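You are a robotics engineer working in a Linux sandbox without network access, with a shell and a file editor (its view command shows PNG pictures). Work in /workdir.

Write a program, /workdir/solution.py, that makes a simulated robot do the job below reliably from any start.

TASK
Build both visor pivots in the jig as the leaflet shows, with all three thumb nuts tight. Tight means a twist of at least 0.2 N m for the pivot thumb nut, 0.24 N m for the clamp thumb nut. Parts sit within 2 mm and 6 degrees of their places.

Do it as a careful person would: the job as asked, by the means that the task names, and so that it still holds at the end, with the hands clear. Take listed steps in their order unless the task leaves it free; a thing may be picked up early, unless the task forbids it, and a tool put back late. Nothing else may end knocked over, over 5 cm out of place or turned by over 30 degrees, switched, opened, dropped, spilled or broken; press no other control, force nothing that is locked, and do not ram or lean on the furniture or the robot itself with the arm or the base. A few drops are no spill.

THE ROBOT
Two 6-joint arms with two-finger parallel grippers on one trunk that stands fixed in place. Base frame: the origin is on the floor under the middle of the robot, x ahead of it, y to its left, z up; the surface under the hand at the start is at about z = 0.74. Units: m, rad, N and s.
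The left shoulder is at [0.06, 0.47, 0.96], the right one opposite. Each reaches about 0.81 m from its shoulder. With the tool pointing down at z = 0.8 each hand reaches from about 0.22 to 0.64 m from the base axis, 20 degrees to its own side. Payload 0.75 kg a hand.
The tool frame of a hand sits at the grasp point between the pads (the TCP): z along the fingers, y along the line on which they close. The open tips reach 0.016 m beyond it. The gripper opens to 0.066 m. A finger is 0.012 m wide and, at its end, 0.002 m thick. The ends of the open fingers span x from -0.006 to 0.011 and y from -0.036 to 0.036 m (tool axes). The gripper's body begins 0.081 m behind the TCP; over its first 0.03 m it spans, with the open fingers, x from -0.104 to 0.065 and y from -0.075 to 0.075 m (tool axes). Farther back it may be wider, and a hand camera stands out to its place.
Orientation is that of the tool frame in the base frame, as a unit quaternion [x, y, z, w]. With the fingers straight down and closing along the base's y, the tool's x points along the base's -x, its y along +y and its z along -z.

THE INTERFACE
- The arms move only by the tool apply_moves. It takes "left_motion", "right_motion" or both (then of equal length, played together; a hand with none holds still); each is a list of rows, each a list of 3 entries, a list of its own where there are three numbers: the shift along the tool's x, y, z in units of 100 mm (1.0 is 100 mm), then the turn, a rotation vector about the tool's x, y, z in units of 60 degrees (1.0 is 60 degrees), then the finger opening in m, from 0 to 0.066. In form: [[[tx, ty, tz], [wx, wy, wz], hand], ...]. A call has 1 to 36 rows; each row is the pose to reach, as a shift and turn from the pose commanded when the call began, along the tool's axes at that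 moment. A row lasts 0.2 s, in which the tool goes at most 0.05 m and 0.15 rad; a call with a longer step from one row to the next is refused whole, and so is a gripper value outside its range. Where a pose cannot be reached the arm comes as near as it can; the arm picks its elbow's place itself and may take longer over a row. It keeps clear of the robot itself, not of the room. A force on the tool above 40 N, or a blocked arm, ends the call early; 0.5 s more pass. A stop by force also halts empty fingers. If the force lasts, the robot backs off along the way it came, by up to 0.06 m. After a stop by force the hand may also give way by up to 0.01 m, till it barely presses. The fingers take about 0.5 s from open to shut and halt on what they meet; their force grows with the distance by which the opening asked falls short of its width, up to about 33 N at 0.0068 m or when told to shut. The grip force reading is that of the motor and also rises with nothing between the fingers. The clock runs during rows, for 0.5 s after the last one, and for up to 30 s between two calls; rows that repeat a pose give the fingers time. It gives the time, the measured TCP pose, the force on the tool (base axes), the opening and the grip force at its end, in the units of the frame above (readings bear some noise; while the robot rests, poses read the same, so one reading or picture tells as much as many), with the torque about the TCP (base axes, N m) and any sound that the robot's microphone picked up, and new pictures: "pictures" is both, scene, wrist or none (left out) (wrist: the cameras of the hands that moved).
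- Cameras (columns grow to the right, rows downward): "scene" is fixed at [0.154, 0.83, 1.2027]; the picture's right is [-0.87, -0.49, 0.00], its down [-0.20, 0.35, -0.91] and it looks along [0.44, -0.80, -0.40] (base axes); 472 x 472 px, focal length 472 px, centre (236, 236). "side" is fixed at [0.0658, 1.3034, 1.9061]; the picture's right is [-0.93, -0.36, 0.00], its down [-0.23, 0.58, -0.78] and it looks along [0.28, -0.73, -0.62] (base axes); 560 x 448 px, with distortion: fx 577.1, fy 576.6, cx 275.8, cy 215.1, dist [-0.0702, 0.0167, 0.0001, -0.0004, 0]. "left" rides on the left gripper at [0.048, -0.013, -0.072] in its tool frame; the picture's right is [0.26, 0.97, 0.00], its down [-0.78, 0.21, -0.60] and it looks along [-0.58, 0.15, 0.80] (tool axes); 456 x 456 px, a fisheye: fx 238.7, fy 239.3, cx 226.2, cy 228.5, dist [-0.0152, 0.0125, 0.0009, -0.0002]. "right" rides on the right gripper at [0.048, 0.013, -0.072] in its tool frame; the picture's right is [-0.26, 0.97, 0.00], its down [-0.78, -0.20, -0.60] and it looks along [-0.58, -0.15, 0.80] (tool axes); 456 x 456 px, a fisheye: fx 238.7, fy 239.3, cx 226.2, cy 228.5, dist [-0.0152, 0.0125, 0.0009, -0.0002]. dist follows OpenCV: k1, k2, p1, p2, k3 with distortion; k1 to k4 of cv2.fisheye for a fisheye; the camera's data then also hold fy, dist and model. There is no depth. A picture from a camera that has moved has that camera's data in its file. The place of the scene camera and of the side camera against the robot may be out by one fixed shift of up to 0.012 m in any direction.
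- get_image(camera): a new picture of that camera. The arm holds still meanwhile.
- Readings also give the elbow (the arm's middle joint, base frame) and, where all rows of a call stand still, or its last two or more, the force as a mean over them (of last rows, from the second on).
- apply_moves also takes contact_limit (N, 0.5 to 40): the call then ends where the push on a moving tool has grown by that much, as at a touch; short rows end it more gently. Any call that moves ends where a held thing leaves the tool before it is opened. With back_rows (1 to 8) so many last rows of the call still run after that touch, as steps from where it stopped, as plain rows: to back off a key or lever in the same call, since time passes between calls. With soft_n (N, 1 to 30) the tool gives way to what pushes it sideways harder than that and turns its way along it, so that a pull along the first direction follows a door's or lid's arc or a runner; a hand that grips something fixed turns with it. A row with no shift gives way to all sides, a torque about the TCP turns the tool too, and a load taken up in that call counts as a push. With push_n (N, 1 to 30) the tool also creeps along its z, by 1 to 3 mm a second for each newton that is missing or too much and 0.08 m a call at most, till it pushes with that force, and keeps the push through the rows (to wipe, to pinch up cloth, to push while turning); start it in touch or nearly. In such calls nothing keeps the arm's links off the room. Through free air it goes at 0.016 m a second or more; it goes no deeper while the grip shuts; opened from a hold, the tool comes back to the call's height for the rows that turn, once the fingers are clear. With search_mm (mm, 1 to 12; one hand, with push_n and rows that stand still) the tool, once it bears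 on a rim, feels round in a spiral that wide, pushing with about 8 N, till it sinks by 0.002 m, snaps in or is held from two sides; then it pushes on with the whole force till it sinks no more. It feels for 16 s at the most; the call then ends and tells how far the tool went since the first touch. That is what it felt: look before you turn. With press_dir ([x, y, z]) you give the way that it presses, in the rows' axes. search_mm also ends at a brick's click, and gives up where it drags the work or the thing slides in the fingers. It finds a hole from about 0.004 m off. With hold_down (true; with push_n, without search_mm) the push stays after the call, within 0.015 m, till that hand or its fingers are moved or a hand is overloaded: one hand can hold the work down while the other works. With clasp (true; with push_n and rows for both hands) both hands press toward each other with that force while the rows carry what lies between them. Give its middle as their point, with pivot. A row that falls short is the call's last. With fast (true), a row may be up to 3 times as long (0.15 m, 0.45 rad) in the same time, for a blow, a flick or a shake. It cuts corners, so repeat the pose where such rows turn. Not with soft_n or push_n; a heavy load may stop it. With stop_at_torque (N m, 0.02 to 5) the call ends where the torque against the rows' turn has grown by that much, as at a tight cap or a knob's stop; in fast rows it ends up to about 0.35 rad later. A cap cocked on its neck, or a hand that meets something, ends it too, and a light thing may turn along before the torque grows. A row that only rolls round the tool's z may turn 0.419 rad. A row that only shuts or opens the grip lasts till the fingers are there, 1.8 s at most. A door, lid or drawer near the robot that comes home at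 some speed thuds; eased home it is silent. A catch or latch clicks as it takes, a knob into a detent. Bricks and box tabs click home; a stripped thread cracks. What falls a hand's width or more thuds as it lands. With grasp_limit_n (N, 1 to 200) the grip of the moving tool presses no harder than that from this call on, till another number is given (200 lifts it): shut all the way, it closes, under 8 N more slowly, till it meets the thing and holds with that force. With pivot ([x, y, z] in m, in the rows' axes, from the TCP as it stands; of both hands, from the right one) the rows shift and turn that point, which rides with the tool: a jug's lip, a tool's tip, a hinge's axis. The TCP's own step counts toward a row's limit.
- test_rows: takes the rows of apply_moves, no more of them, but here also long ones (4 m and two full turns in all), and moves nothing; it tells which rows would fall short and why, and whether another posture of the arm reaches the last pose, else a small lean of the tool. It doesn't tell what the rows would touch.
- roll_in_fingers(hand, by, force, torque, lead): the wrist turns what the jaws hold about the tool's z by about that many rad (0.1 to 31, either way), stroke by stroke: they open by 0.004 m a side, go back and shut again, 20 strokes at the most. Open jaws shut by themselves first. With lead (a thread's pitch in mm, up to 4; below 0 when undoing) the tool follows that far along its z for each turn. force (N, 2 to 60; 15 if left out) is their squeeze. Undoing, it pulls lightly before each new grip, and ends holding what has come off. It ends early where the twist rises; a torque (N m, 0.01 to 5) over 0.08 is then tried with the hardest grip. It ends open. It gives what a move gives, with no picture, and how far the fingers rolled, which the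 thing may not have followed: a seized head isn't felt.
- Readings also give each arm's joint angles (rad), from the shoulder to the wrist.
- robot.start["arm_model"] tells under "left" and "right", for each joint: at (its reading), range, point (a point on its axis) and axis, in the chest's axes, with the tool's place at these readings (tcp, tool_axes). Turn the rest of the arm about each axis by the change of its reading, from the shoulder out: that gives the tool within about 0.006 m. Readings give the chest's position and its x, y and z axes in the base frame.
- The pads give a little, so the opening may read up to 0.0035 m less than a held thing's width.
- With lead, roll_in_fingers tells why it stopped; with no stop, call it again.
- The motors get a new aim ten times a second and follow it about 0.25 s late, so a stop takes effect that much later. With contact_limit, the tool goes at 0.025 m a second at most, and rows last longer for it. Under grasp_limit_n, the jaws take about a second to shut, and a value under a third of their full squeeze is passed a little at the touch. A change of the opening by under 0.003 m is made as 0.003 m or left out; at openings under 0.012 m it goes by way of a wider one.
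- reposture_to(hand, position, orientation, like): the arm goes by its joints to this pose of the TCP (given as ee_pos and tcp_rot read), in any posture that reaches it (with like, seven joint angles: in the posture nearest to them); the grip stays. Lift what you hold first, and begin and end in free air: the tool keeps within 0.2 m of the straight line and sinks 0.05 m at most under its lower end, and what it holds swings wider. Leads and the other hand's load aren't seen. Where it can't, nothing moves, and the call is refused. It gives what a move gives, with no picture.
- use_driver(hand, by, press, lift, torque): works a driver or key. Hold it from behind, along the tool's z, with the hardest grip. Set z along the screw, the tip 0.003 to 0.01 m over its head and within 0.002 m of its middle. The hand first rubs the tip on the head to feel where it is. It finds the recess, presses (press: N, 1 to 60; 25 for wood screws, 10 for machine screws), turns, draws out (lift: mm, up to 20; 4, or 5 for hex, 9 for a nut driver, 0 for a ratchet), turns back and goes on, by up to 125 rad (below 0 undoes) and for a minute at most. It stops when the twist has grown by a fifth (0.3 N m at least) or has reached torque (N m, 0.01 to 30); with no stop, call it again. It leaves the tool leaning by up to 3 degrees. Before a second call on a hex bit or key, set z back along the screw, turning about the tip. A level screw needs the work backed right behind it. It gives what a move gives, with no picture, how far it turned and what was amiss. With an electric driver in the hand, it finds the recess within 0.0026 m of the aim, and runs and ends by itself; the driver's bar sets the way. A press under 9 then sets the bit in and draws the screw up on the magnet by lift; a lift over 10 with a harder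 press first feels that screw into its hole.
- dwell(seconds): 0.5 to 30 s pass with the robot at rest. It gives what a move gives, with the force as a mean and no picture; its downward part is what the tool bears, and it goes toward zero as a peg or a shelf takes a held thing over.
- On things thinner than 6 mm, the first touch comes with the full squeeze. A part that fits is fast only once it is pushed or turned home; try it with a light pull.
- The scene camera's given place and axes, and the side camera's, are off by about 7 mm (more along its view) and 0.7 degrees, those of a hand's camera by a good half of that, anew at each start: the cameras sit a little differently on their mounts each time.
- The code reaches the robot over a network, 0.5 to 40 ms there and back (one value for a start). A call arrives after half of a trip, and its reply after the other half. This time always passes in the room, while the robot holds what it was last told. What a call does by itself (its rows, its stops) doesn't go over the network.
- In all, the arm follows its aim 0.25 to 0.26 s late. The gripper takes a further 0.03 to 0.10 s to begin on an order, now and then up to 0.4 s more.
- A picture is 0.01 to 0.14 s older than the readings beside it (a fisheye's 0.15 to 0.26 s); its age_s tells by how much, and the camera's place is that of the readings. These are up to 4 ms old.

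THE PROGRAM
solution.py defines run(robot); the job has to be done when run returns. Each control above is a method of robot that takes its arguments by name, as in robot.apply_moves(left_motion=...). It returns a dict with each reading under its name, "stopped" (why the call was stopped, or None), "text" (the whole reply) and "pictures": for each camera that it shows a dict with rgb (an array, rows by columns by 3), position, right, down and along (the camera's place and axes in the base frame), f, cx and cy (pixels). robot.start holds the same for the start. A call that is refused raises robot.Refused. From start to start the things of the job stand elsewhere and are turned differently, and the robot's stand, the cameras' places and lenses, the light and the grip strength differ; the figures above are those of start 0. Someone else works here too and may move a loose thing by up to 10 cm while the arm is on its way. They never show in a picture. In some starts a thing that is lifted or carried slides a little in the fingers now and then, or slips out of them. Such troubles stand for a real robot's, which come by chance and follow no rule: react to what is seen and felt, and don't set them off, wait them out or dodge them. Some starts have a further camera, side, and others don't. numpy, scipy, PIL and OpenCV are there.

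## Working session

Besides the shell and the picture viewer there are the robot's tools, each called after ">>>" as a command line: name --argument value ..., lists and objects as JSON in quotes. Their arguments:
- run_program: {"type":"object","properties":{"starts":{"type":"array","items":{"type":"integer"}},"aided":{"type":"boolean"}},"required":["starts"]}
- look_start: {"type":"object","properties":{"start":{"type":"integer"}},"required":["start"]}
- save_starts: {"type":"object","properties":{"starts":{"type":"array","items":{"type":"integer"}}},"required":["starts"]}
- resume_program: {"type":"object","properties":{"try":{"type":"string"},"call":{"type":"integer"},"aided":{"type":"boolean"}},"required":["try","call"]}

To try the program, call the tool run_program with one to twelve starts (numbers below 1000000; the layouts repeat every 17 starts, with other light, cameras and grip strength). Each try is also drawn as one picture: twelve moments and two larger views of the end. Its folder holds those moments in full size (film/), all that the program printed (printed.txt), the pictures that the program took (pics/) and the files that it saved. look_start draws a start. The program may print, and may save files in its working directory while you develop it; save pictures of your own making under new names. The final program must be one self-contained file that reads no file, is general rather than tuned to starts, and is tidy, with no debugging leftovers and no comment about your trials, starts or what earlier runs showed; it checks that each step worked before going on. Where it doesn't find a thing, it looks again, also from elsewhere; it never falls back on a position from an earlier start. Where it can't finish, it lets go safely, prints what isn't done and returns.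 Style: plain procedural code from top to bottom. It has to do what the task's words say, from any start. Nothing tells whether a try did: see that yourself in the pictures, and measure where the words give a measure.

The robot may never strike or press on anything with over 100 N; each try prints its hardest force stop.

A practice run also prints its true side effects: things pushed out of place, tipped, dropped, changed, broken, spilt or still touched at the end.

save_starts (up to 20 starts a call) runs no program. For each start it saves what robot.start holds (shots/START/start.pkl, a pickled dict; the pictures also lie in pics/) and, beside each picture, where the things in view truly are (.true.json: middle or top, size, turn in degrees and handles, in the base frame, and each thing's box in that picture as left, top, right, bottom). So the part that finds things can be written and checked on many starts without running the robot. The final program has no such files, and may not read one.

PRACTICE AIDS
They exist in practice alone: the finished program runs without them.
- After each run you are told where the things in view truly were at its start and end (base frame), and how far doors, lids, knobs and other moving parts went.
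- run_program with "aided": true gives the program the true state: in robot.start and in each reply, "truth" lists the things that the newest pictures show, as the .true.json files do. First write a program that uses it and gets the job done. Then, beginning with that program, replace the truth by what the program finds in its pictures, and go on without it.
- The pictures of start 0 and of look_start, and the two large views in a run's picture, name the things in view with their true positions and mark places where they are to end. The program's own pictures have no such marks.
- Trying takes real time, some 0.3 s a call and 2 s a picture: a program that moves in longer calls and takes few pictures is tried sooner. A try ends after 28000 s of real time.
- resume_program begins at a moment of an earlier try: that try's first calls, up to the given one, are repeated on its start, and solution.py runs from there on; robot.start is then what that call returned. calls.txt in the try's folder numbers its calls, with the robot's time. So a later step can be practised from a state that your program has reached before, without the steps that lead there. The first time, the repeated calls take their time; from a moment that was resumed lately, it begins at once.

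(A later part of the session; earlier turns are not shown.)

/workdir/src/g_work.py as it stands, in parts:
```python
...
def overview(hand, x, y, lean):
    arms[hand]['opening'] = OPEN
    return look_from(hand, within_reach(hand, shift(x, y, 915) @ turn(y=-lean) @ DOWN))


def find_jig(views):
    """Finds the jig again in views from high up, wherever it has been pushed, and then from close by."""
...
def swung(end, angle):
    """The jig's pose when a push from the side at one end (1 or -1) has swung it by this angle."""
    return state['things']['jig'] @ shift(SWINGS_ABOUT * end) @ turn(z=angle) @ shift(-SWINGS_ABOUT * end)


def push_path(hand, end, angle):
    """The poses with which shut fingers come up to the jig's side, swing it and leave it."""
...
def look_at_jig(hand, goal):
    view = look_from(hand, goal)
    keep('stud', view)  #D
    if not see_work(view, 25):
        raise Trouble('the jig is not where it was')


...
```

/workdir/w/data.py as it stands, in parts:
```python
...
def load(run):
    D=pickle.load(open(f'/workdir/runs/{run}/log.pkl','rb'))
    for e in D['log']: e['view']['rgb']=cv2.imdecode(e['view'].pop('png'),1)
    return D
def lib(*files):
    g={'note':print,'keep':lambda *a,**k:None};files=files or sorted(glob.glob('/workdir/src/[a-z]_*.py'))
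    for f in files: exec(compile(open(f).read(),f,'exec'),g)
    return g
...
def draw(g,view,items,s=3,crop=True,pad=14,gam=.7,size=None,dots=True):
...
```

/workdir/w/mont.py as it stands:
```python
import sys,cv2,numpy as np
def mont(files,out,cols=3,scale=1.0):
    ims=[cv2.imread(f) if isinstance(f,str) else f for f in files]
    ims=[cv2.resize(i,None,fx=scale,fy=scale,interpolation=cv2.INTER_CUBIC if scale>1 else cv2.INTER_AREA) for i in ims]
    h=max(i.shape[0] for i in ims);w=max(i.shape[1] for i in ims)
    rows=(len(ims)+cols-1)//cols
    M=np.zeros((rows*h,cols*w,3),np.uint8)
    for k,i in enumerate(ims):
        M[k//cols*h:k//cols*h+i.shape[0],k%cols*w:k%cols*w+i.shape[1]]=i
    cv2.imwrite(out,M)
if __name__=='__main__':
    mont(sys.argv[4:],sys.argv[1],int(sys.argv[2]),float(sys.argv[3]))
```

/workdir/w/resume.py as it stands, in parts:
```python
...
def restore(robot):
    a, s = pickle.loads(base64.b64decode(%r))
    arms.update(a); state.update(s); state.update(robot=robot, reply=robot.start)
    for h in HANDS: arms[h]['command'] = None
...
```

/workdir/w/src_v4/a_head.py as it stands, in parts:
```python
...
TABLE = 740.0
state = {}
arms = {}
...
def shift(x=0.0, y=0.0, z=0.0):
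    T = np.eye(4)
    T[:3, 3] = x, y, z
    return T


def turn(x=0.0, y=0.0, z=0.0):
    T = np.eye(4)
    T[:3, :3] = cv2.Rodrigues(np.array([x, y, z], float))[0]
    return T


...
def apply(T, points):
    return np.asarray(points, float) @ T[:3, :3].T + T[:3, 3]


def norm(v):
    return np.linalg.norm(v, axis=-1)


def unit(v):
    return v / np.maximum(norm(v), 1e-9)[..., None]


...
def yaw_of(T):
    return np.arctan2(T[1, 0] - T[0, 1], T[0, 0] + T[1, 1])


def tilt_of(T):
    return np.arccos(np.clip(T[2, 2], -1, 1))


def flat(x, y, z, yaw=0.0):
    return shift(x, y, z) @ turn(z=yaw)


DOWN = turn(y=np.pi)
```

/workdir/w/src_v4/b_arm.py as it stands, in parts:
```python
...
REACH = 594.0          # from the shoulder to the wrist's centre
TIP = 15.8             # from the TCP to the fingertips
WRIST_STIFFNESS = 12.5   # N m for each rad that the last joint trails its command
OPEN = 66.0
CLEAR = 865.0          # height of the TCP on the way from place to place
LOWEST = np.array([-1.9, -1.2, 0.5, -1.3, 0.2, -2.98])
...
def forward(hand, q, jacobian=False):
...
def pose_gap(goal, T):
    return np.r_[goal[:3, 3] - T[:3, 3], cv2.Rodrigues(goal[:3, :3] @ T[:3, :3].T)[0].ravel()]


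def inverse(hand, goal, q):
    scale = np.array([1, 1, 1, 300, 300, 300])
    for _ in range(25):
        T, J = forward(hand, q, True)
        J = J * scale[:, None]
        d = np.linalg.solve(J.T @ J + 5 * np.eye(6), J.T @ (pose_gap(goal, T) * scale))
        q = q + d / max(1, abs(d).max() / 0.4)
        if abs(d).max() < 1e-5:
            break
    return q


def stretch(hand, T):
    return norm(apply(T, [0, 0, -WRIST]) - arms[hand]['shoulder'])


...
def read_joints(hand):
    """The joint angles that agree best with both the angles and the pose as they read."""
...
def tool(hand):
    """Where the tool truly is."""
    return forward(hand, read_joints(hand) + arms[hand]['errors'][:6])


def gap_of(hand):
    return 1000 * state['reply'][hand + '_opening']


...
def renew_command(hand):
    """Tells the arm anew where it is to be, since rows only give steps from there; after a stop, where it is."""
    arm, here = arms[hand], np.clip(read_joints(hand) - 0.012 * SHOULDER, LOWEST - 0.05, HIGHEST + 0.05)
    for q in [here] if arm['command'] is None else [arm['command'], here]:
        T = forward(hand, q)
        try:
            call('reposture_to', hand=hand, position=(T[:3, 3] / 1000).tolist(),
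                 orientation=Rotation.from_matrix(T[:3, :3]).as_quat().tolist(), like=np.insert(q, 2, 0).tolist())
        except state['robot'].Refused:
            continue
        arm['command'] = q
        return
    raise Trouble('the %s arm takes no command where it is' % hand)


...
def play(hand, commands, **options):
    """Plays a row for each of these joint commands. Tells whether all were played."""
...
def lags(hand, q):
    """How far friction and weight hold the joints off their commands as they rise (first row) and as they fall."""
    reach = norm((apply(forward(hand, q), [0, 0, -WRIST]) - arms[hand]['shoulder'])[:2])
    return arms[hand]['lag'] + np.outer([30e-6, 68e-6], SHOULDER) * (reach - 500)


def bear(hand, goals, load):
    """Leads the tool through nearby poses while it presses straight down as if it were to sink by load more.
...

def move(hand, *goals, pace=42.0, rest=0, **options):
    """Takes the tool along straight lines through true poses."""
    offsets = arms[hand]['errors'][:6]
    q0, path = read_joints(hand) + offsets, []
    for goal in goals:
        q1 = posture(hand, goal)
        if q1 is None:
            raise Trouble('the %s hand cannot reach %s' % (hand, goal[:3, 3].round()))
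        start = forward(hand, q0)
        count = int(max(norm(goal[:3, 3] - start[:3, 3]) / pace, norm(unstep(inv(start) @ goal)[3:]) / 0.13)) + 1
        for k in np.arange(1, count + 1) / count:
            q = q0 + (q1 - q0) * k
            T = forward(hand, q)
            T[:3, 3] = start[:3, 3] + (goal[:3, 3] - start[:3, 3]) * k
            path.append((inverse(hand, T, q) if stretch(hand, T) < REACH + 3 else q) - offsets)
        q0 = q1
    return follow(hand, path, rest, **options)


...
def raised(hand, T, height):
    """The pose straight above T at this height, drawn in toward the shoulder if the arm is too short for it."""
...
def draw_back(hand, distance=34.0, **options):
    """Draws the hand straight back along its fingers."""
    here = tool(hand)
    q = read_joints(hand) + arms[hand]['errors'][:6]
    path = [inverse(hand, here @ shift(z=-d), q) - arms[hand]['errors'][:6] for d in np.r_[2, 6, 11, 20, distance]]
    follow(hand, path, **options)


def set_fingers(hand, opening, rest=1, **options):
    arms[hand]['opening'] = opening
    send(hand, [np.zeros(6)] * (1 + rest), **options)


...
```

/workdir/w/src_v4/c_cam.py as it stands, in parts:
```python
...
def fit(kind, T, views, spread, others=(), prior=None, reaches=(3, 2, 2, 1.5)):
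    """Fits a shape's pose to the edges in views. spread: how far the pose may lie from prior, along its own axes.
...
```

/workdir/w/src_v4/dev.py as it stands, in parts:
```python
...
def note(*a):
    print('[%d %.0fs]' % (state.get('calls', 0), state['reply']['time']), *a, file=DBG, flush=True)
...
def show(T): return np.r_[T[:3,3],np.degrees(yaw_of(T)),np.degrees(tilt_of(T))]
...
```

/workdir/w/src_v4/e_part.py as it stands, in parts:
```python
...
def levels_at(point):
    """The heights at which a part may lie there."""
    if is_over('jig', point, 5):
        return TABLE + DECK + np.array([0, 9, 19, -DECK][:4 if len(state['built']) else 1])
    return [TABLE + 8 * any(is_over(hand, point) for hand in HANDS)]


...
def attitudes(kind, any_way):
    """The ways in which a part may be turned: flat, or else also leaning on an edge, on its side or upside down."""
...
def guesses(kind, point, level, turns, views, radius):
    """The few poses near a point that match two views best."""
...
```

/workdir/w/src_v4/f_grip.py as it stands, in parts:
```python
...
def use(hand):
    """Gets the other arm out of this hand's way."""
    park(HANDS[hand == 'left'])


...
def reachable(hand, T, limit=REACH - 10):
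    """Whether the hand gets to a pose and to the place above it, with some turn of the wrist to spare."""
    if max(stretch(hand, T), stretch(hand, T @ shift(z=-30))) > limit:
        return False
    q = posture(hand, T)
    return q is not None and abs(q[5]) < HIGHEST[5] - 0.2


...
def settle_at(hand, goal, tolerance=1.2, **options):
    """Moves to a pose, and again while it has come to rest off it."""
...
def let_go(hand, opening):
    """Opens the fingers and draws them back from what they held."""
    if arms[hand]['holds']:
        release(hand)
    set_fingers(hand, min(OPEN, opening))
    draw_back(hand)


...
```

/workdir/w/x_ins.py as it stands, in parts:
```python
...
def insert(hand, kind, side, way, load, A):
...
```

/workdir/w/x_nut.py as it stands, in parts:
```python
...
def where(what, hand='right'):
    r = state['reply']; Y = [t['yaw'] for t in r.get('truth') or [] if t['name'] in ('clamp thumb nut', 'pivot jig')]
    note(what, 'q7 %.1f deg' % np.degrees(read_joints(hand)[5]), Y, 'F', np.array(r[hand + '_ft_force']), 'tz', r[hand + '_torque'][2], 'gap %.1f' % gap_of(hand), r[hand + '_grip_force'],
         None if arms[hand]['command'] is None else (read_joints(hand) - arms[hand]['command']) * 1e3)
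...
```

```bash
cd /workdir; export OMP_NUM_THREADS=1 OPENBLAS_NUM_THREADS=1; cat > w/t_pawl.py <<'E'
import sys,re,glob,pickle,numpy as np
for r in sorted(glob.glob('/workdir/runs/%s_*'%sys.argv[1])):
    D=pickle.load(open(r+'/log.pkl','rb'));steps=[(int(m[1]),m[2]+m[3]) for m in re.finditer(r"\[(\d+) \d+s\] ===== \('(\w+)', (\d)",open(r+'/dbg.txt').read())]
    last={};out={0:[],1:[]};y0=None
    for e in D['log']:
        L=e['truth'] or [];J=[t for t in L if t['name']=='pivot jig']
        if not J: continue
        J=J[0];a=np.radians(J['yaw']);R=np.array([[np.cos(a),np.sin(a)],[-np.sin(a),np.cos(a)]])
        for t in L:
            if t['name']=='pawl':
                p=R@(np.array(t['centre'][:2])-J['centre'][:2])*1e3
                if abs(abs(p[0])-88)<4 and abs(abs(p[1])-16)<12 and t['centre'][2]<0.773:
                    s=int(p[0]<0);y=(t['yaw']-J['yaw']-180*s+180)%360-180
                    st=[n for c,n in steps if c<e['call']][-1]
                    if last.get(s)!=y: out[s].append('%s/%s%d:%+d'%(st,e['tag'][:2],e['call'],y));last[s]=y
    print(r[-11:]);[print('   ',' '.join(o)) for o in out.values()]
E
python w/t_pawl.py 018
```

```text
018_start41
    pawl0/pl524:-1 nut1/pl1156:-2
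    pawl1/pl498:-2 wheel1/ov842:-3 nut0/pl1008:-4 nut0/pl1017:-3 nut0/pl1063:-4 nut1/ov1110:-3
018_start42
    pawl1/pl322:-3 buffer1/pl431:-2 nut1/pl815:-1
    pawl0/pl361:-2 cover0/ov605:+0 nut0/pl718:+1
018_start43
    pawl1/pl270:-2 pawl0/pl301:-1 buffer1/pl364:+0 catch0/pl437:+1 wheel0/ov466:+2 wheel0/pl471:+3 wheel1/pl482:-3 wheel1/ov578:-2 cover1/ov616:+0 cover1/ov622:+1 cover0/ov667:+2 cover0/ov677:+3 nut0/pl739:+4 nut0/pl763:+5 nut0/pl788:+6 nut1/pl1003:+7 nut1/pl1064:+6
    pawl0/pl301:-2 nut0/pl763:-1 nut0/pl798:-2 nut0/pl836:-1 nut0/pl847:-2 nut0/pl884:-1 nut0/pl895:-2 nut0/pl932:-1 nut0/pl943:-2 nut1/pl992:-1
018_start44
    pawl0/pl352:-2 buffer0/pl373:-1 catch0/pl503:+0 wheel1/ov571:+1 cover1/ov609:+2 cover1/ov614:+3 cover0/pl628:-2 nut0/pl781:-1
    pawl1/pl314:-1 pawl0/ov347:+0 catch1/ov475:-1 wheel1/pl576:+0
018_start45
    pawl1/pl287:-3 catch1/pl469:-1 nut1/pl961:-2 nut1/pl1153:-1
    pawl0/pl309:-4 catch0/pl511:-2 nut0/pl718:-3
018_start48
    pawl0/pl312:-2 buffer1/ov373:+0 buffer1/ov377:+1 buffer1/pl382:+2 catch1/pl426:+3 catch0/pl464:+5 wheel0/pl473:-2 wheel0/ov494:-1
    pawl1/pl289:-1 buffer1/pl382:-2
018_start50
    pawl1/pl272:-1 catch1/pl362:+0 cover0/ov592:-1 nut1/pl814:+0 nut1/pl872:+1 nut1/pl891:+0
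    pawl0/pl296:-2 buffer1/ov336:-1 buffer1/pl341:+0 catch1/pl362:+1 wheel0/pl395:+0 wheel1/ov443:+1 cover1/ov481:+2 cover1/ov486:+3 cover1/pl491:+4 cover0/pl500:+5 cover0/pl510:-3 cover0/ov533:+0 cover0/ov540:+2 cover0/pl636:+0 cover0/ov672:+2 nut0/pl749:+3 nut0/pl782:+4
018_start51
    pawl1/pl349:-2 cover1/ov768:-1 cover0/ov858:-2 cover0/ov861:-1 nut1/ov1091:-2 nut1/pl1141:-3 nut1/pl1150:-2 nut1/pl1167:-3
    pawl0/pl406:-2 catch1/ov554:-1 catch0/ov578:+0 catch0/pl583:+1 wheel0/pl591:-2 wheel0/ov681:+0 wheel0/ov685:+2 wheel1/ov714:+3 wheel1/pl719:+4 cover1/ov763:+5 cover0/pl782:+0 cover0/ov810:+2 cover0/ov822:+3 cover0/ov847:+4 cover0/pl900:+0 cover0/ov929:+1 nut0/pl1055:+2
018_start52
    pawl0/pl283:-2 nut0/pl677:-1 nut0/pl685:-2
    pawl1/pl236:-2 buffer0/ov302:-1 wheel1/ov507:+0 nut1/pl764:+1 nut1/pl816:+0
018_start54
    pawl0/pl298:-2 nut1/ex750:-3
    pawl1/pl256:-2 catch1/pl420:+0 cover1/ov568:-1
018_start55
    pawl1/pl589:-2
    pawl0/pl625:-3 cover0/ov881:-2 nut0/pl933:-1
018_start57
    pawl1/pl272:-2 buffer0/ov325:-1 buffer1/cl343:+0 buffer1/pl357:+1 wheel0/ov442:+2 wheel1/pl459:+0 cover1/ov512:+1 cover1/ov519:+2 cover1/ov530:+3 cover1/ov559:+4 cover1/su600:+5 cover1/pl611:-3 cover0/ov665:-2 nut0/ex686:-1 nut0/pl730:+1 nut0/pl738:+2 nut0/pl746:+3 nut0/pl754:+5 nut0/pl762:+6 nut0/pl771:+7 nut1/cl845:+6
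    pawl0/pl307:-2 nut0/cl691:-3 nut0/ov699:-2 nut0/pl714:-1 nut0/pl738:+0 nut0/pl762:+1 nut1/ex850:+2
```

```bash
cd /workdir; export OMP_NUM_THREADS=1 OPENBLAS_NUM_THREADS=1
python - <<'E'
import re
p='src/b_arm.py';s=open(p).read()
s=s.replace("""OPEN = 66.0
""","""GIVE = np.array([6, 6, 2.8, 9, 3.6, 0]) / 1e6      # rad by which each joint yields to a torque of 1 N mm
OPEN = 66.0
""")
s=s.replace('''def move(hand, *goals, pace=42.0, rest=0, **options):
    """Takes the tool along straight lines through true poses."""''','''def move(hand, *goals, pace=42.0, rest=0, force=(0, 0, 0), **options):
    """Takes the tool along straight lines through true poses, leading it by what it takes to exert a force."""''')
s=s.replace('''            T = forward(hand, q)
            T[:3, 3] = start[:3, 3] + (goal[:3, 3] - start[:3, 3]) * k
            path.append((inverse(hand, T, q) if stretch(hand, T) < REACH + 3 else q) - offsets)
''','''            T, J = forward(hand, q, True)
            T[:3, 3] = start[:3, 3] + (goal[:3, 3] - start[:3, 3]) * k
            path.append((inverse(hand, T, q) if stretch(hand, T) < REACH + 3 else q) - offsets + GIVE * (force @ J[:3]))
''')
open(p,'w').write(s)
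E
cat > w/x_push.py <<'E'
def xpull(hand,d,Fh,Fz):
    use(hand)
    stud = apply(state['things']['jig'], [0, 0, 32])
    out = unit((stud - arms[hand]['shoulder']) * [1, 1, 0])
    d = d[0]*out+d[1]*np.cross([0,0,1],out)
    line = d * np.sign(d @ out)
    for lean in np.arange(0, 1.0, 0.04):
        G = turn(z=np.arctan2(line[1], line[0])) @ turn(y=-lean) @ turn(z=np.pi / 2) @ DOWN @ shift(-4, 0, 5 - TIP)
        if all(reachable(hand, shift(*stud + d * k) @ G, REACH - 12) for k in (0, 1)):
            break
    arms[hand]['opening'] = opening = 28
    look_at_jig(hand, shift(*stud) @ G @ shift(z=-45))
    stud = apply(state['things']['jig'], [0, 0, 30 + 5 * lean])
    note('pull', hand, stud, d, lean, Fh, Fz)
    settle_at(hand, shift(*stud) @ G, 2.5)
    set_fingers(hand, 0, grasp_limit_n=200)
    start=tool(hand); off=arms[hand]['errors'][:6]; q=read_joints(hand); q0=q.copy(); L=norm(d)
    for s in np.r_[0,np.linspace(0,L,7)]:
        goal=shift(*unit(d)*s)@start
        q=inverse(hand,goal,q+off)-off; J=forward(hand,q+off,True)[1][:3]
        qq=q+GIVE*((Fh*unit(d)+[0,0,Fz])@J)
        lag=lags(hand,q); run_=inverse(hand,shift(*unit(d)*5)@goal,q+off)-off-q
        ok=play(hand,[qq-np.where(run_>0,*lag)]*2)
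        note('  s',round(s),'moved along',round((tool(hand)-start)[:3,3]@unit(d),1),(tool(hand)-start)[:3,3],'F',np.array(state['reply'][hand+'_ft_force']),'lag',(read_joints(hand)-q)*1e3, round(gap_of(hand),1))
        if not ok: break
    bear(hand, [tool(hand)], None)
    state['things']['jig'] = shift(*(tool(hand) - start)[:2, 3]) @ state['things']['jig']
    let_go(hand, opening)
    x,y=state['things']['jig'][:2,3]
    find_jig([overview(hand,x-30-40*k,y+50*k,0) for k in (-1,1)])
    note('JIG',show(state['things']['jig']))
def run(robot):
    restore(robot)
    hand='right'
    state['things']['jig']=flat(425.1,-71.5,739.2,np.radians(-170.9))
    xpull(hand,(60,0),16,6)
    xpull(hand,(-50,0),16,6)
    xpull(hand,(40,8),18,9)
    xpull(hand,(-50,-10),12,9)
    for ang in (-0.5,):
        use(hand); arms[hand]['opening']=OPEN
        look_at_jig(hand, raised(hand, push_path(hand,1,ang)[0], TABLE+80))
        set_fingers(hand,0,grasp_limit_n=200)
        path=push_path(hand,1,ang)
        settle_at(hand,path[0],2.5)
        move(hand,shift(*unit((path[1]-path[0])[:3,3])*2)@path[1],pace=8)
        ok=move(hand,*path[2:-1],pace=6,force=13*unit((path[1]-path[0])[:3,3])+[0,0,4])
        note('   pushed', ok, pose_gap(path[-2], tool(hand))[:3], np.array(state['reply'][hand + '_ft_force']))
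        move(hand, shift(*(path[-1] - path[-2])[:2, 3], 4) @ tool(hand)); draw_back(hand)
        state['things']['jig'] = swung(1, ang)
        x,y=state['things']['jig'][:2,3]
        find_jig([overview(hand,x-30-40*k,y+50*k,0) for k in (-1,1)])
    note('JIG',show(state['things']['jig']))
E
python w/resume.py 018_start55 w/x_push.py 40
```

```text
2063 lines
```

>>> resume_program --try "018_start55" --call 106 --aided true

```text
start 55: the program ran to its end; ended at 386 s after 76 calls; force stops 3, the hardest at 40 N; side effects: none; picture: runs/020_start55/film.png
truly, at the start (base frame, m): pivot jig middle [0.507, 0.035, 0.761], turned -13.0 degrees; back plate middle [0.425, 0.263, 0.766], turned 90.0 degrees; ratchet wheel middle [0.505, 0.213, 0.752], turned 88.0 degrees; pawl middle [0.607, 0.313, 0.752], turned 130.0 degrees; buffer middle [0.417, 0.4, 0.752], turned 76.0 degrees; release catch middle [0.367, 0.364, 0.753], turned -126.0 degrees; pivot cover middle [0.616, 0.176, 0.751], turned 69.0 degrees; back plate middle [0.36, -0.275, 0.766], turned 113.0 degrees; ratchet wheel middle [0.499, -0.31, 0.752], turned 157.0 degrees; pawl middle [0.433, -0.212, 0.752], turned -5.0 degrees; buffer middle [0.408, -0.436, 0.744], turned 69.0 degrees; release catch middle [0.474, -0.411, 0.756], turned 175.0 degrees; pivot cover middle [0.565, -0.23, 0.752], turned -85.0 degrees; pivot thumb nut middle [0.543, 0.381, 0.753], turned -74.0 degrees; pivot thumb nut middle [0.446, -0.31, 0.753], turned -172.0 degrees; clamp thumb nut middle [0.55, -0.39, 0.756], turned -87.0 degrees
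truly, at the end (base frame, m): pivot jig middle [0.432, 0.008, 0.761], turned -13.0 degrees; back plate middle [0.425, 0.263, 0.766], turned 90.0 degrees; ratchet wheel middle [0.505, 0.213, 0.752], turned 88.0 degrees; pawl middle [0.607, 0.313, 0.752], turned 130.0 degrees; buffer middle [0.417, 0.4, 0.752], turned 76.0 degrees; release catch middle [0.367, 0.364, 0.753], turned -126.0 degrees; pivot cover middle [0.616, 0.176, 0.751], turned 69.0 degrees; back plate middle [0.36, -0.275, 0.766], turned 113.0 degrees; ratchet wheel middle [0.499, -0.31, 0.752], turned 157.0 degrees; pawl middle [0.433, -0.212, 0.752], turned -5.0 degrees; buffer middle [0.408, -0.436, 0.744], turned 69.0 degrees; release catch middle [0.474, -0.411, 0.756], turned 175.0 degrees; pivot cover middle [0.565, -0.23, 0.752], turned -85.0 degrees; pivot thumb nut middle [0.543, 0.381, 0.753], turned -74.0 degrees; pivot thumb nut middle [0.446, -0.31, 0.753], turned -172.0 degrees; clamp thumb nut middle [0.55, -0.39, 0.756], turned -87.0 degrees
```

```bash
cd /workdir; grep -v "work\|jig at" runs/020_start55/dbg.txt | cut -c1-200
```

```text
[42 255s] pull right [425.  -71.3 770.5] [40.5 44.2  0. ] 0.12 16 6
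[43 257s]    arrive [ 0.9  0.2  0.6  2.9 -2.2 -1.9]
[45 259s]   s 0 moved along 0.0 [-0.1  0.2 -0.2] F [-13.3 -14.5 -12.1] lag [-0.1  1.3 -2.   1.7  2.2 -1.1] 8.1
[46 260s]   s 0 moved along 0.0 [-0.1  0.2 -0.2] F [-11.9 -14.6 -10.2] lag [-0.1  1.3 -2.   1.7  2.2 -1.1] 8.1
[47 261s]   s 10 moved along 6.0 [ 3.7  4.8 -0. ] F [-21.6 -24.3  -8.9] lag [ 0.3 -5.6 10.2  2.5  7.4 -1.5] 8.1
[48 262s]   s 20 moved along 15.1 [ 9.3 12.   0.4] F [-21.4 -23.4  -7.6] lag [ 1.  -6.3  9.6  4.8 14.  -2.3] 8.1
[49 263s]   > apply_moves ['stopped in row 2 (right hand): the force on the tool passed its limit at 40 N (the readings are from after the stop); the commanded pose is now the measured one']
[49 263s]   s 30 moved along 22.2 [14.  17.3  0.9] F [7.2 8.6 4.9] lag [  1.  -16.2  27.3   5.2   9.4  -0.8] 7.9
[57 280s] JIG [ 439.3  -54.2  739.1 -171.3    0.2]
[58 282s] pull right [438.8 -54.  770. ] [-33.7 -36.9   0. ] 0.0 16 6
[59 284s]    arrive [ 0.3 -0.8 -0.9 -0.1 -2.4 -2.7]
[61 286s]   s 0 moved along 0.3 [-0.3 -0.2 -0.1] F [ 10.4  11.6 -10.5] lag [ 0.1 -0.   0.2  0.4  1.4 -1. ] 7.3
[62 287s]   s 0 moved along 0.4 [-0.4 -0.2  0. ] F [ 11.3  10.6 -12.5] lag [ 0.2 -0.2  0.3  0.4  1.5 -1. ] 7.3
[63 288s]   s 8 moved along 5.5 [-3.5 -4.3 -0.1] F [22.9 24.9 -8.6] lag [ -0.    5.8 -11.4  -1.8  -1.8  -1. ] 7.3
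[64 288s]   > apply_moves ['stopped in row 2 (right hand): the force on the tool passed its limit at 40 N (the readings are from after the stop); the commanded pose is now the measured one']
[64 288s]   s 17 moved along 11.7 [-7.3 -9.2  0.1] F [-1.2 -3.5 -1.2] lag [  0.1   6.8 -13.7  -4.8  -8.9  -1.9] 7.3
[72 306s] JIG [ 432.2  -63.4  739.3 -171.3    0.1]
[73 308s] pull right [432.  -62.9 770.7] [21.1 34.9  0. ] 0.08 18 9
[74 309s]    arrive [ 1.2  0.3  1.   1.8 -1.8  2.9]
[76 312s]   s 0 moved along 0.2 [-0.3  0.3  0.5] F [ -4.5 -11.5 -14.2] lag [ 1.3  1.6 -5.4 -1.9  7.1  8.2] 7.9
[77 312s]   s 0 moved along 0.2 [-0.1  0.3  0.5] F [ -3.2  -9.  -11.7] lag [ 1.4  1.8 -5.5 -2.7  6.6  8.4] 7.9
[78 313s]   s 7 moved along 5.7 [1.8 5.6 3.1] F [-17.2 -24.3 -10.7] lag [  2.6 -11.8  12.   -2.1  -2.4   5.8] 8.1
[79 314s]   s 14 moved along 12.7 [ 4.9 11.9  4.7] F [-15.6 -22.4 -15. ] lag [  3.4 -15.   12.8  -1.   -1.1   3. ] 8.1
[80 315s]   s 20 moved along 19.9 [ 8.1 18.4  5.8] F [-19.3 -26.  -12.2] lag [  4.7 -14.1   7.1  -1.3   6.    8.4] 7.9
[81 316s]   s 27 moved along 26.7 [11.4 24.3  6.4] F [-19.6 -26.4 -10.8] lag [  5.3 -15.    7.   -2.1   7.5   7.9] 7.9
[82 317s]   s 34 moved along 32.9 [14.2 29.8  7. ] F [-18.7 -25.8 -11.1] lag [  5.5 -18.3  11.8  -1.4   7.2   5.9] 7.9
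[83 318s]   s 41 moved along 40.3 [18.1 36.2  7.9] F [-20.8 -29.1  -8.8] lag [  5.6 -20.9  14.5  -1.2   2.8   7.3] 7.9
[90 335s] JIG [ 450.4  -26.6  739.7 -169.4    0.2]
[91 337s] pull right [450.3 -27.  770.1] [-25.5 -44.1   0. ] 0.08 12 9
[92 338s]    arrive [  3.3   4.3   4.5  13.8 -13.6   0.7]
[93 339s]    again  [-0.2  0.2  1.2  2.2  0.8  1.7]
[95 341s]   s 0 moved along 0.2 [-0.3 -0.1 -0.2] F [ 12.1  18.2 -15.1] lag [-1.2 -0.3  1.2  4.4 -0.2 -4.3] 7.7
[96 342s]   s 0 moved along 0.4 [-0.4 -0.2 -0.2] F [ 12.3  18.8 -16.4] lag [-1.4 -0.8  2.3  5.2 -0.5 -4.5] 7.7
[97 343s]   s 8 moved along 6.1 [-2.9 -5.4 -0.3] F [ 20.   27.2 -12.2] lag [-1.2  2.7 -3.8  5.4 -8.7 -2.4] 7.9
[98 344s]   > apply_moves ['stopped in row 2 (right hand): the force on the tool passed its limit at 40 N (the readings are from after the stop); the commanded pose is now the measured one']
[98 344s]   s 17 moved along 13.1 [ -6.2 -11.6   0.3] F [-6.3 -8.3 -1.5] lag [ -1.1   2.6  -4.9   5.4 -14.1   0.1] 8.1
[106 362s] JIG [ 446.2  -38.9  739.5 -169.3    0.1]
[109 368s]    arrive [ 0.   0.1  0.6 -1.   0.3  6.4]
[111 373s]    pushed True [ 3.2 -1.8 -9. ] [ -8.8 -28.9   6.6]
[116 386s] JIG [444.    9.6 739.8 166.6   0.4]
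```

```bash
cd /workdir; export OMP_NUM_THREADS=1 OPENBLAS_NUM_THREADS=1; python w/dbg.py 018_start41 590 780 'again|risen|poise|sunk|twist|rolled|TRUE|stroke|next|found [^c]|found c[ol]' | cut -c1-200 | head -70; grep -h "examine" runs/01[78]*/dbg.txt | grep False | awk '{$1="";$2="";print}' | sed 's/  */ /g' | sort | cut -c1-110
```

```text
590 1174s examine catch [521 361 761.2 -108.2 175.5] [777.5 175.5] False 0.3
592 1179s examine catch [508.3 355.4 754.6 28.9 89.9] [764.9 89.9] False 0.39
592 1179s MISHAP the catch is not where it seemed to be
613 jig at [362.5 50 740 -159.5 0]
613 found catch [430 -360 752] 0.75 {w[2.6 0.1 1.4 | 0 -1 6] .72}
613 found catch [537.5 377.5 752] 0.4
613 1223s ===== ('catch', 1)
616 placed catch [0 0.1 -1.4 -0.1 2.3 4.8] 0.28 {w .72}
619 1249s examine catch [527.5 362.8 754.2 60.3 87.9] [729.7 87.9] False 0.26
622 1261s examine catch [519.6 362.6 754.9 65.8 92.4] [730.2 92.4] False 0.33
622 1261s MISHAP the catch is not where it seemed to be
645 jig at [365 50 740 -159.6 0]
645 found catch [430 -358.8 752] 0.75 {w[4.7 -1.1 1.5 | 0 -1 12] .72}
645 found catch [537.5 377.5 752] 0.24
645 1307s ===== ('catch', 1)
648 placed catch [-0.1 0.1 -0.7 -3.5 -0.5 -10.9] 0.27 {w[1.1 -0.4 -1.5 | 0 -0 -11] .73}
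651 1334s examine catch [528.3 363.3 758.7 68.8 95.9] [728.7 95.9] False 0.26
654 1346s examine catch [525.7 380 755.1 -115.2 94.5] [719.4 94.5] False 0.29
654 1346s MISHAP the catch is not where it seemed to be
677 jig at [362.5 50 740 -159.6 0]
677 found catch [430 -358.8 752] 0.76 {w[2.4 -0.1 1 | 0 -1 10] .73}
677 found catch [541.2 -458.8 752] 0.24
677 1392s ===== ('catch', 1)
680 placed catch [0.1 -0.2 -1.4 1.4 3.9 17.6] 0.31 {w[1.7 -1.3 -1 | 0 -0 -10] .74}
683 1418s examine catch [434.2 -376.1 748 103 0] [747.8 1] True 0.88
683 1418s lay aside right catch grip [13.9 0 19.9 0 15] to [270.7 116.3 760.9 60 15]
686 take right catch [1.5 -0.6 0 -0.1 -0.1 -4] 0.77
687 arrive [-0.4 1 0.1 1.7 3.3 -4.7]
696 1447s examine catch [261.8 104 740 61.9 0] [739.9 1.2] True 0.8 {i .77}
699 take left catch [-0.6 -0.6 0 -0.2 -0.1 3.9] 0.7
700 arrive [1.5 -2.1 1.5 -6.4 -4 0.3]
708 hover [-1.3 1.6 16 2 18.5 -3.7] {i .68} {i[0.5 0.1 1.1 | -3 15 -2] .73} {w[-1.2 1.5 0.7 | 1 1 8] .66}
712 p8.0 aim[0 0] miss[0.8 0.3 -4.1] tilt[6 2] Fz3.4 {i .72} {w[1.5 0.1 -0.1 | 0 0 0] .58}
713 home [1 0.2 0.8 8.9 2 -3.6] F [-10 10.7 5.4]
717 placed catch [-0.2 -0.5 0.3 -9.4 -0.2 3.5] 0.72 {w[-1.1 -0.6 0.4 | -1 -8 -4] .72}
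717 1477s ===== ('catch', 0)
722 1494s examine catch [557 -459.1 747.3 -129.3 93.9] [732.6 93.9] False 0.39
725 1506s examine catch [528.2 -472.2 751.7 55.3 100.1] [756.7 100.1] False 0.35
725 1506s MISHAP the catch is not where it seemed to be
749 jig at [362.5 50 740 -159.3 0]
749 found catch [487.5 81.2 772] 0.49 {w[2.3 0 1.6 | 0 1 1] .73}
749 1556s ===== ('catch', 0)
750 placed catch [-0.1 -0.2 7.7 4.3 -3.8 34.9] 0.29 {w[1 1.2 -2.9 | 0 -0 -9] .75}
755 1584s examine catch [442.8 63.8 767.3 20.5 0] [767.5 0.7] True 0.79
755 1584s lay aside left catch grip [20 -4 19.3 -90 0] to [510.7 131.6 760.3 30 0]
759 take left catch [0.9 -0.4 0 -0.1 0 3.8] 0.73
760 arrive [0.5 -0.1 0.2 -1.6 -0.3 -0.9]
769 1617s examine catch [515.7 113.3 740 119.7 0] [739 2.2] True 0.78 {i .75}
772 take left catch [-0.1 -0.9 0 -0.1 0.1 10] 0.69
773 arrive [-0.7 -0.4 -0.6 0.7 3.1 -1.1]
778 hover [1.4 0 13.1 -4.5 -18.1 -14.1] {i[-0.3 -0.5 0.4 | 1 38 5] .75} {i .74} {w[0.6 -1.5 2.7 | -0 -4 11] .75}
 examine buffer [ 542.4 547.6 753.1 -151.8 54.3] [748.6 54.3] False 0.16
 examine buffer [529.9 532.2 754.2 120.9 88.6] [779.7 88.6] False 0.07
 examine catch [ 294.6 -309.1 741.8 47.2 10.4] [740.6 10.4] False 0.79
 examine catch [ 313.8 454.7 750. -153.1 12.8] [749.2 12.8] False 0.84
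 examine catch [ 388.8 381.9 747.4 -127. 11.3] [746.2 11.3] False 0.76
 examine catch [ 521. 361. 761.2 -108.2 175.5] [777.5 175.5] False 0.3
 examine catch [ 525.7 380. 755.1 -115.2 94.5] [719.4 94.5] False 0.29
 examine catch [ 528.2 -472.2 751.7 55.3 100.1] [756.7 100.1] False 0.35
 examine catch [ 557. -459.1 747.3 -129.3 93.9] [732.6 93.9] False 0.39
 examine catch [508.3 355.4 754.6 28.9 89.9] [764.9 89.9] False 0.39
 examine catch [519.6 362.6 754.9 65.8 92.4] [730.2 92.4] False 0.33
 examine catch [527.5 362.8 754.2 60.3 87.9] [729.7 87.9] False 0.26
 examine catch [528.3 363.3 758.7 68.8 95.9] [728.7 95.9] False 0.26
 examine catch [547.2 382.8 752.7 -19.8 16. ] [750.3 16. ] False 0.81
 examine catch [559.4 341.6 764.1 138.6 169.6] [756.1 169.6] False 0.73
 examine clamp [ 309. -296.7 745.5 -60.9 20.8] [742.1 20.8] False 0.77
 examine clamp [ 323.9 -380.7 744.9 28.8 18.7] [744.8 18.7] False 0.77
 examine clamp [ 471.4 -426.5 750. -0. 7.4] [752.5 7.4] False 0.31
 examine clamp [ 478.8 -284.3 746.2 -0.4 23.8] [746.8 23.8] False 0.71
 examine clamp [ 482.9 -442. 756.6 -150.8 34. ] [765.2 34. ] False 0.1
 examine clamp [ 486.2 -130.9 745.4 151.2 20.7] [745.8 20.7] False 0.74
 examine clamp [ 487.5 -131.1 745.6 151.5 21.2] [746.3 21.2] False 0.75
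 examine clamp [ 587. -333.2 743.9 -90.2 14.6] [743.1 14.6] False 0.78
 examine clamp [442.6 -26.9 747.1 179.9 27.4] [747.6 27.4] False 0.67
 examine clamp [556. -33.2 745.8 179.9 22.2] [747.1 22.2] False 0.71
 examine cover [ 494.6 335.4 747.8 -144.4 8.5] [748.8 8.5] False 0.87
 examine cover [ 570.3 -277.2 747.4 -78.6 12.6] [748.9 12.6] False 0.85
 examine cover [573.6 155.6 743.1 85.6 7.1] [744.2 7.1] False 0.78
 examine cover [574.1 428.8 744.7 -90.2 9.6] [745.9 9.6] False 0.79
 examine cover [576. 379. 747.3 -81.8 12.3] [748.3 12.3] False 0.78
 examine cover [578.2 378. 746.8 -82.8 11.9] [748.1 11.9] False 0.74
 examine cover [621.8 162.7 743.9 64.5 7.5] [744.7 7.5] False 0.78
 examine cover [629. 163.5 745. 97.4 9.6] [745.2 9.6] False 0.79
 examine nut [ 313.9 -194.5 746.3 -88.8 30.9] [744.8 30.9] False 0.6
 examine nut [ 313.9 -194.8 746.6 -88.4 32.9] [746.1 32.9] False 0.64
 examine nut [ 314.1 -194.5 746.6 -89.1 32.9] [744.9 32.9] False 0.62
 examine nut [ 314.1 -194.6 746.3 -89.4 31. ] [745.1 31. ] False 0.64
 examine nut [ 314.1 -194.6 746.7 -88.6 33.2] [745.2 33.2] False 0.62
 examine nut [ 314.3 -194.4 746.3 -62.7 30.9] [745.8 30.9] False 0.63
 examine nut [ 314.4 -194.6 746.8 -88.9 34. ] [746.1 34. ] False 0.65
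 examine nut [ 370.7 -286.4 749.6 30.3 7.6] [747.6 7.6] False 0.66
 examine nut [ 486.9 380.8 761.4 -179.9 96.4] [738.9 96.4] False 0.42
 examine nut [ 519.6 -297. 749.7 -30.2 8.1] [744.9 8.1] False 0.6
 examine nut [ 540.6 -213.8 750.1 -30.5 9.9] [746.6 9.9] False 0.59
 examine nut [ 550.7 -310.6 750.2 -90.4 10.5] [743.5 10.5] False 0.6
 examine nut [ 571.5 -182.2 750.1 -29.7 9.7] [746.8 9.7] False 0.58
 examine nut [ 580.8 126.4 742.1 -178.8 10. ] [737.4 10. ] False 0.75
 examine nut [ 581.4 309.8 749.7 -119.9 8. ] [745.1 8. ] False 0.71
 examine nut [307.5 373.8 747.7 -89.7 39.2] [747.5 39.2] False 0.66
 examine nut [394.4 69.8 782.1 -5. 93.6] [782.1 93.6] False 0.5
 examine nut [406.1 82.2 781.6 119.9 13. ] [781.6 13. ] False 0.62
 examine nut [411.2 82. 743.7 -0.3 17.4] [717.2 17.4] False 0.42
 examine nut [421.6 217.7 745. 29.5 24. ] [742.2 24. ] False 0.68
 examine nut [428.2 235.9 753.9 27.7 29. ] [745.5 29. ] False 0.67
 examine nut [438.7 224.2 747.8 0.6 34. ] [747.4 34. ] False 0.64
 examine nut [461.2 393.5 759.9 -0.6 88.7] [765. 88.7] False 0.3
 examine nut [573.8 559.3 741.7 -89.5 7.9] [740.3 7.9] False 0.69
 examine pawl [ 642.9 -321.2 741.7 -1. 14.5] [740.8 14.5] False 0.78
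 examine pawl [321.2 320.9 746.1 167.5 89.9] [745.8 89.9] False 0.83
 examine pawl [324.6 237.9 747.9 -1.2 13.7] [746.1 13.7] False 0.84
 examine pawl [325.4 238.3 747.8 -1.5 13.6] [746.1 13.6] False 0.84
 examine pawl [359.7 330.5 746. -65.7 35.4] [744.1 35.4] False 0.85
 examine pawl [566.2 256.5 749.2 -3.1 8.8] [746.5 8.8] False 0.71
 examine plate [ 378.9 -281.4 748. 113.3 12.1] [748.8 12.1] False 0.73
 examine plate [ 398.1 -226.7 743.6 -91.4 7.5] [736.3 7.5] False 0.11
 examine plate [ 400.9 -246.1 744.4 91. 5.9] [743.5 5.9] False 0.12
 examine wheel [ 310.6 -262.7 766.3 89.5 93.3] [765.7 93.3] False 0.42
 examine wheel [ 328.5 -249.2 749.9 -0. 6.1] [740.7 6.1] False 0.18
 examine wheel [304.7 -29.4 757.9 74.9 90.3] [744.3 90.3] False 0.1
 examine wheel [329.5 -60. 747.9 119.6 26.3] [727.9 26.3] False 0.1
 examine wheel [535.6 168.5 744.2 -58.6 13.6] [742. 13.6] False 0.73
 examine wheel [540.1 166.3 744.4 -88.2 14.3] [742.4 14.3] False 0.73
 examine wheel [541.2 166.5 744.6 0. 14.8] [741.2 14.8] False 0.73
 examine wheel [546.1 164.9 744.4 -58.5 14.3] [743. 14.3] False 0.72
```

```bash
cd /workdir; export OMP_NUM_THREADS=1 OPENBLAS_NUM_THREADS=1; python w/dbg.py 018_start41 560 590 'again|risen|poise|sunk|twist|rolled|TRUE|stroke|next|found [^c]|found c[ol]' | cut -c1-200; cat > w/t_x.py <<'E'
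import sys,re;sys.path.insert(0,'w')
from data import *
g=lib();G=type('G',(),g);g['note']=lambda *a:None
D=load('018_start41');k=max(c for c in D['snaps'] if c<580);a,s=pickle.loads(D['snaps'][k]);G.arms.update(a);G.state.update(s)
E=[e for e in D['log'] if e['tag']=='examine' and e['kind']=='catch' and k<e['call']<590]
print([e['call'] for e in E]);E=E[:2];views=[e['view'] for e in E];pt=E[0]['point'];print(pt)
print([(t['centre'],t['yaw'],t['tilt'],t['foot_top_z']) for t in E[0]['truth'] if 'catch' in t['name']])
show=lambda T:np.r_[T[:3,3],np.degrees(G.yaw_of(T)),np.degrees(G.tilt_of(T))]
R=[]
for aw in (False,True):
    for T in G.guesses('catch',pt,G.levels_at(pt)[0],G.attitudes('catch',aw),views,30):
        r=G.fit('catch',T,views,[6,6,6,.3,.3,.3],reaches=(4,3,2,2,1.5));print(aw,show(T),show(r['pose']),round(r['score'],2));R.append(r)
R.sort(key=lambda r:-r['score'])
up=[r for r in R if G.tilt_of(r['pose'])<1][0]
mont([draw(g,v,[('catch',r['pose'])],size=400,pad=20) for r in (R[0],up) for v in views],'w/a.png',4)
E
python w/t_x.py
```

```text
564 p8.0 aim[0 0] miss[-0.4 1.2 -6] tilt[12 20] Fz2.4 {i .69} {w .64}
565 home [-0.4 1.1 2 11.7 19.7 -1567.1] F [-2.4 1.3 5.8]
569 placed buffer [-0.1 0.3 1.1 -5.8 -5.1 0] 0.76 {w .73}
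569 1126s ===== ('catch', 1)
573 1140s examine catch [559.4 341.6 764.1 138.6 169.6] [756.1 169.6] False 0.73
573 1140s lay aside left catch grip [6.9 0 -6.2 180 135] to [518.5 359.6 790 -90 45.8]
577 take left catch [-10.3 0.5 1.5 0 -0.1 -5.9] 0.44
578 arrive [-0.8 0.4 2.6 5.1 -2.6 3.1]
590 1174s examine catch [521 361 761.2 -108.2 175.5] [777.5 175.5] False 0.3 {i[1.2 1.5 0.1 | -0 -17 12] .52}
[573, 573]
[580.  343.8 748.5]
[([0.585, 0.341, 0.754], 6.0, 12, [0.74, 0.768]), ([0.434, -0.358, 0.756], 103.0, 0, [0.748, 0.764])]
False [558.9 342.2 743.4   5.2   0. ] [557.5 342.2 746.4   6.3  12.2] 0.7
False [558.9 342.3 743.4   4.8   0. ] [557.5 342.2 746.4   6.3  12.2] 0.7
False [ 599.1  345.8  743.5 -174.8    0. ] [ 600.   346.7  744.6 -174.3    7.6] 0.6
False [ 599.   346.7  743.5 -173.4    4.6] [ 600.   346.8  744.5 -174.3    7.3] 0.61
False [584.1 321.3 741.1 170.    4.6] [584.5 321.6 741.2 170.    3.5] 0.29
True [560.4 341.8 756.1 144.5 169. ] [559.4 341.6 756.1 138.6 169.6] 0.73
True [556.9 341.4 750.3   6.5  20.6] [557.5 342.1 746.9   6.4  12.8] 0.7
True [598.4 345.  756.9  45.5 169. ] [598.6 345.8 755.   50.3 167.4] 0.59
True [561.1 342.2 741.7   3.4  13.8] [557.6 342.4 744.5   6.    8.8] 0.68
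True [ 596.9  346.4  740.3 -171.7   10.3] [ 597.4  346.8  741.1 -173.1    9. ] 0.54
```

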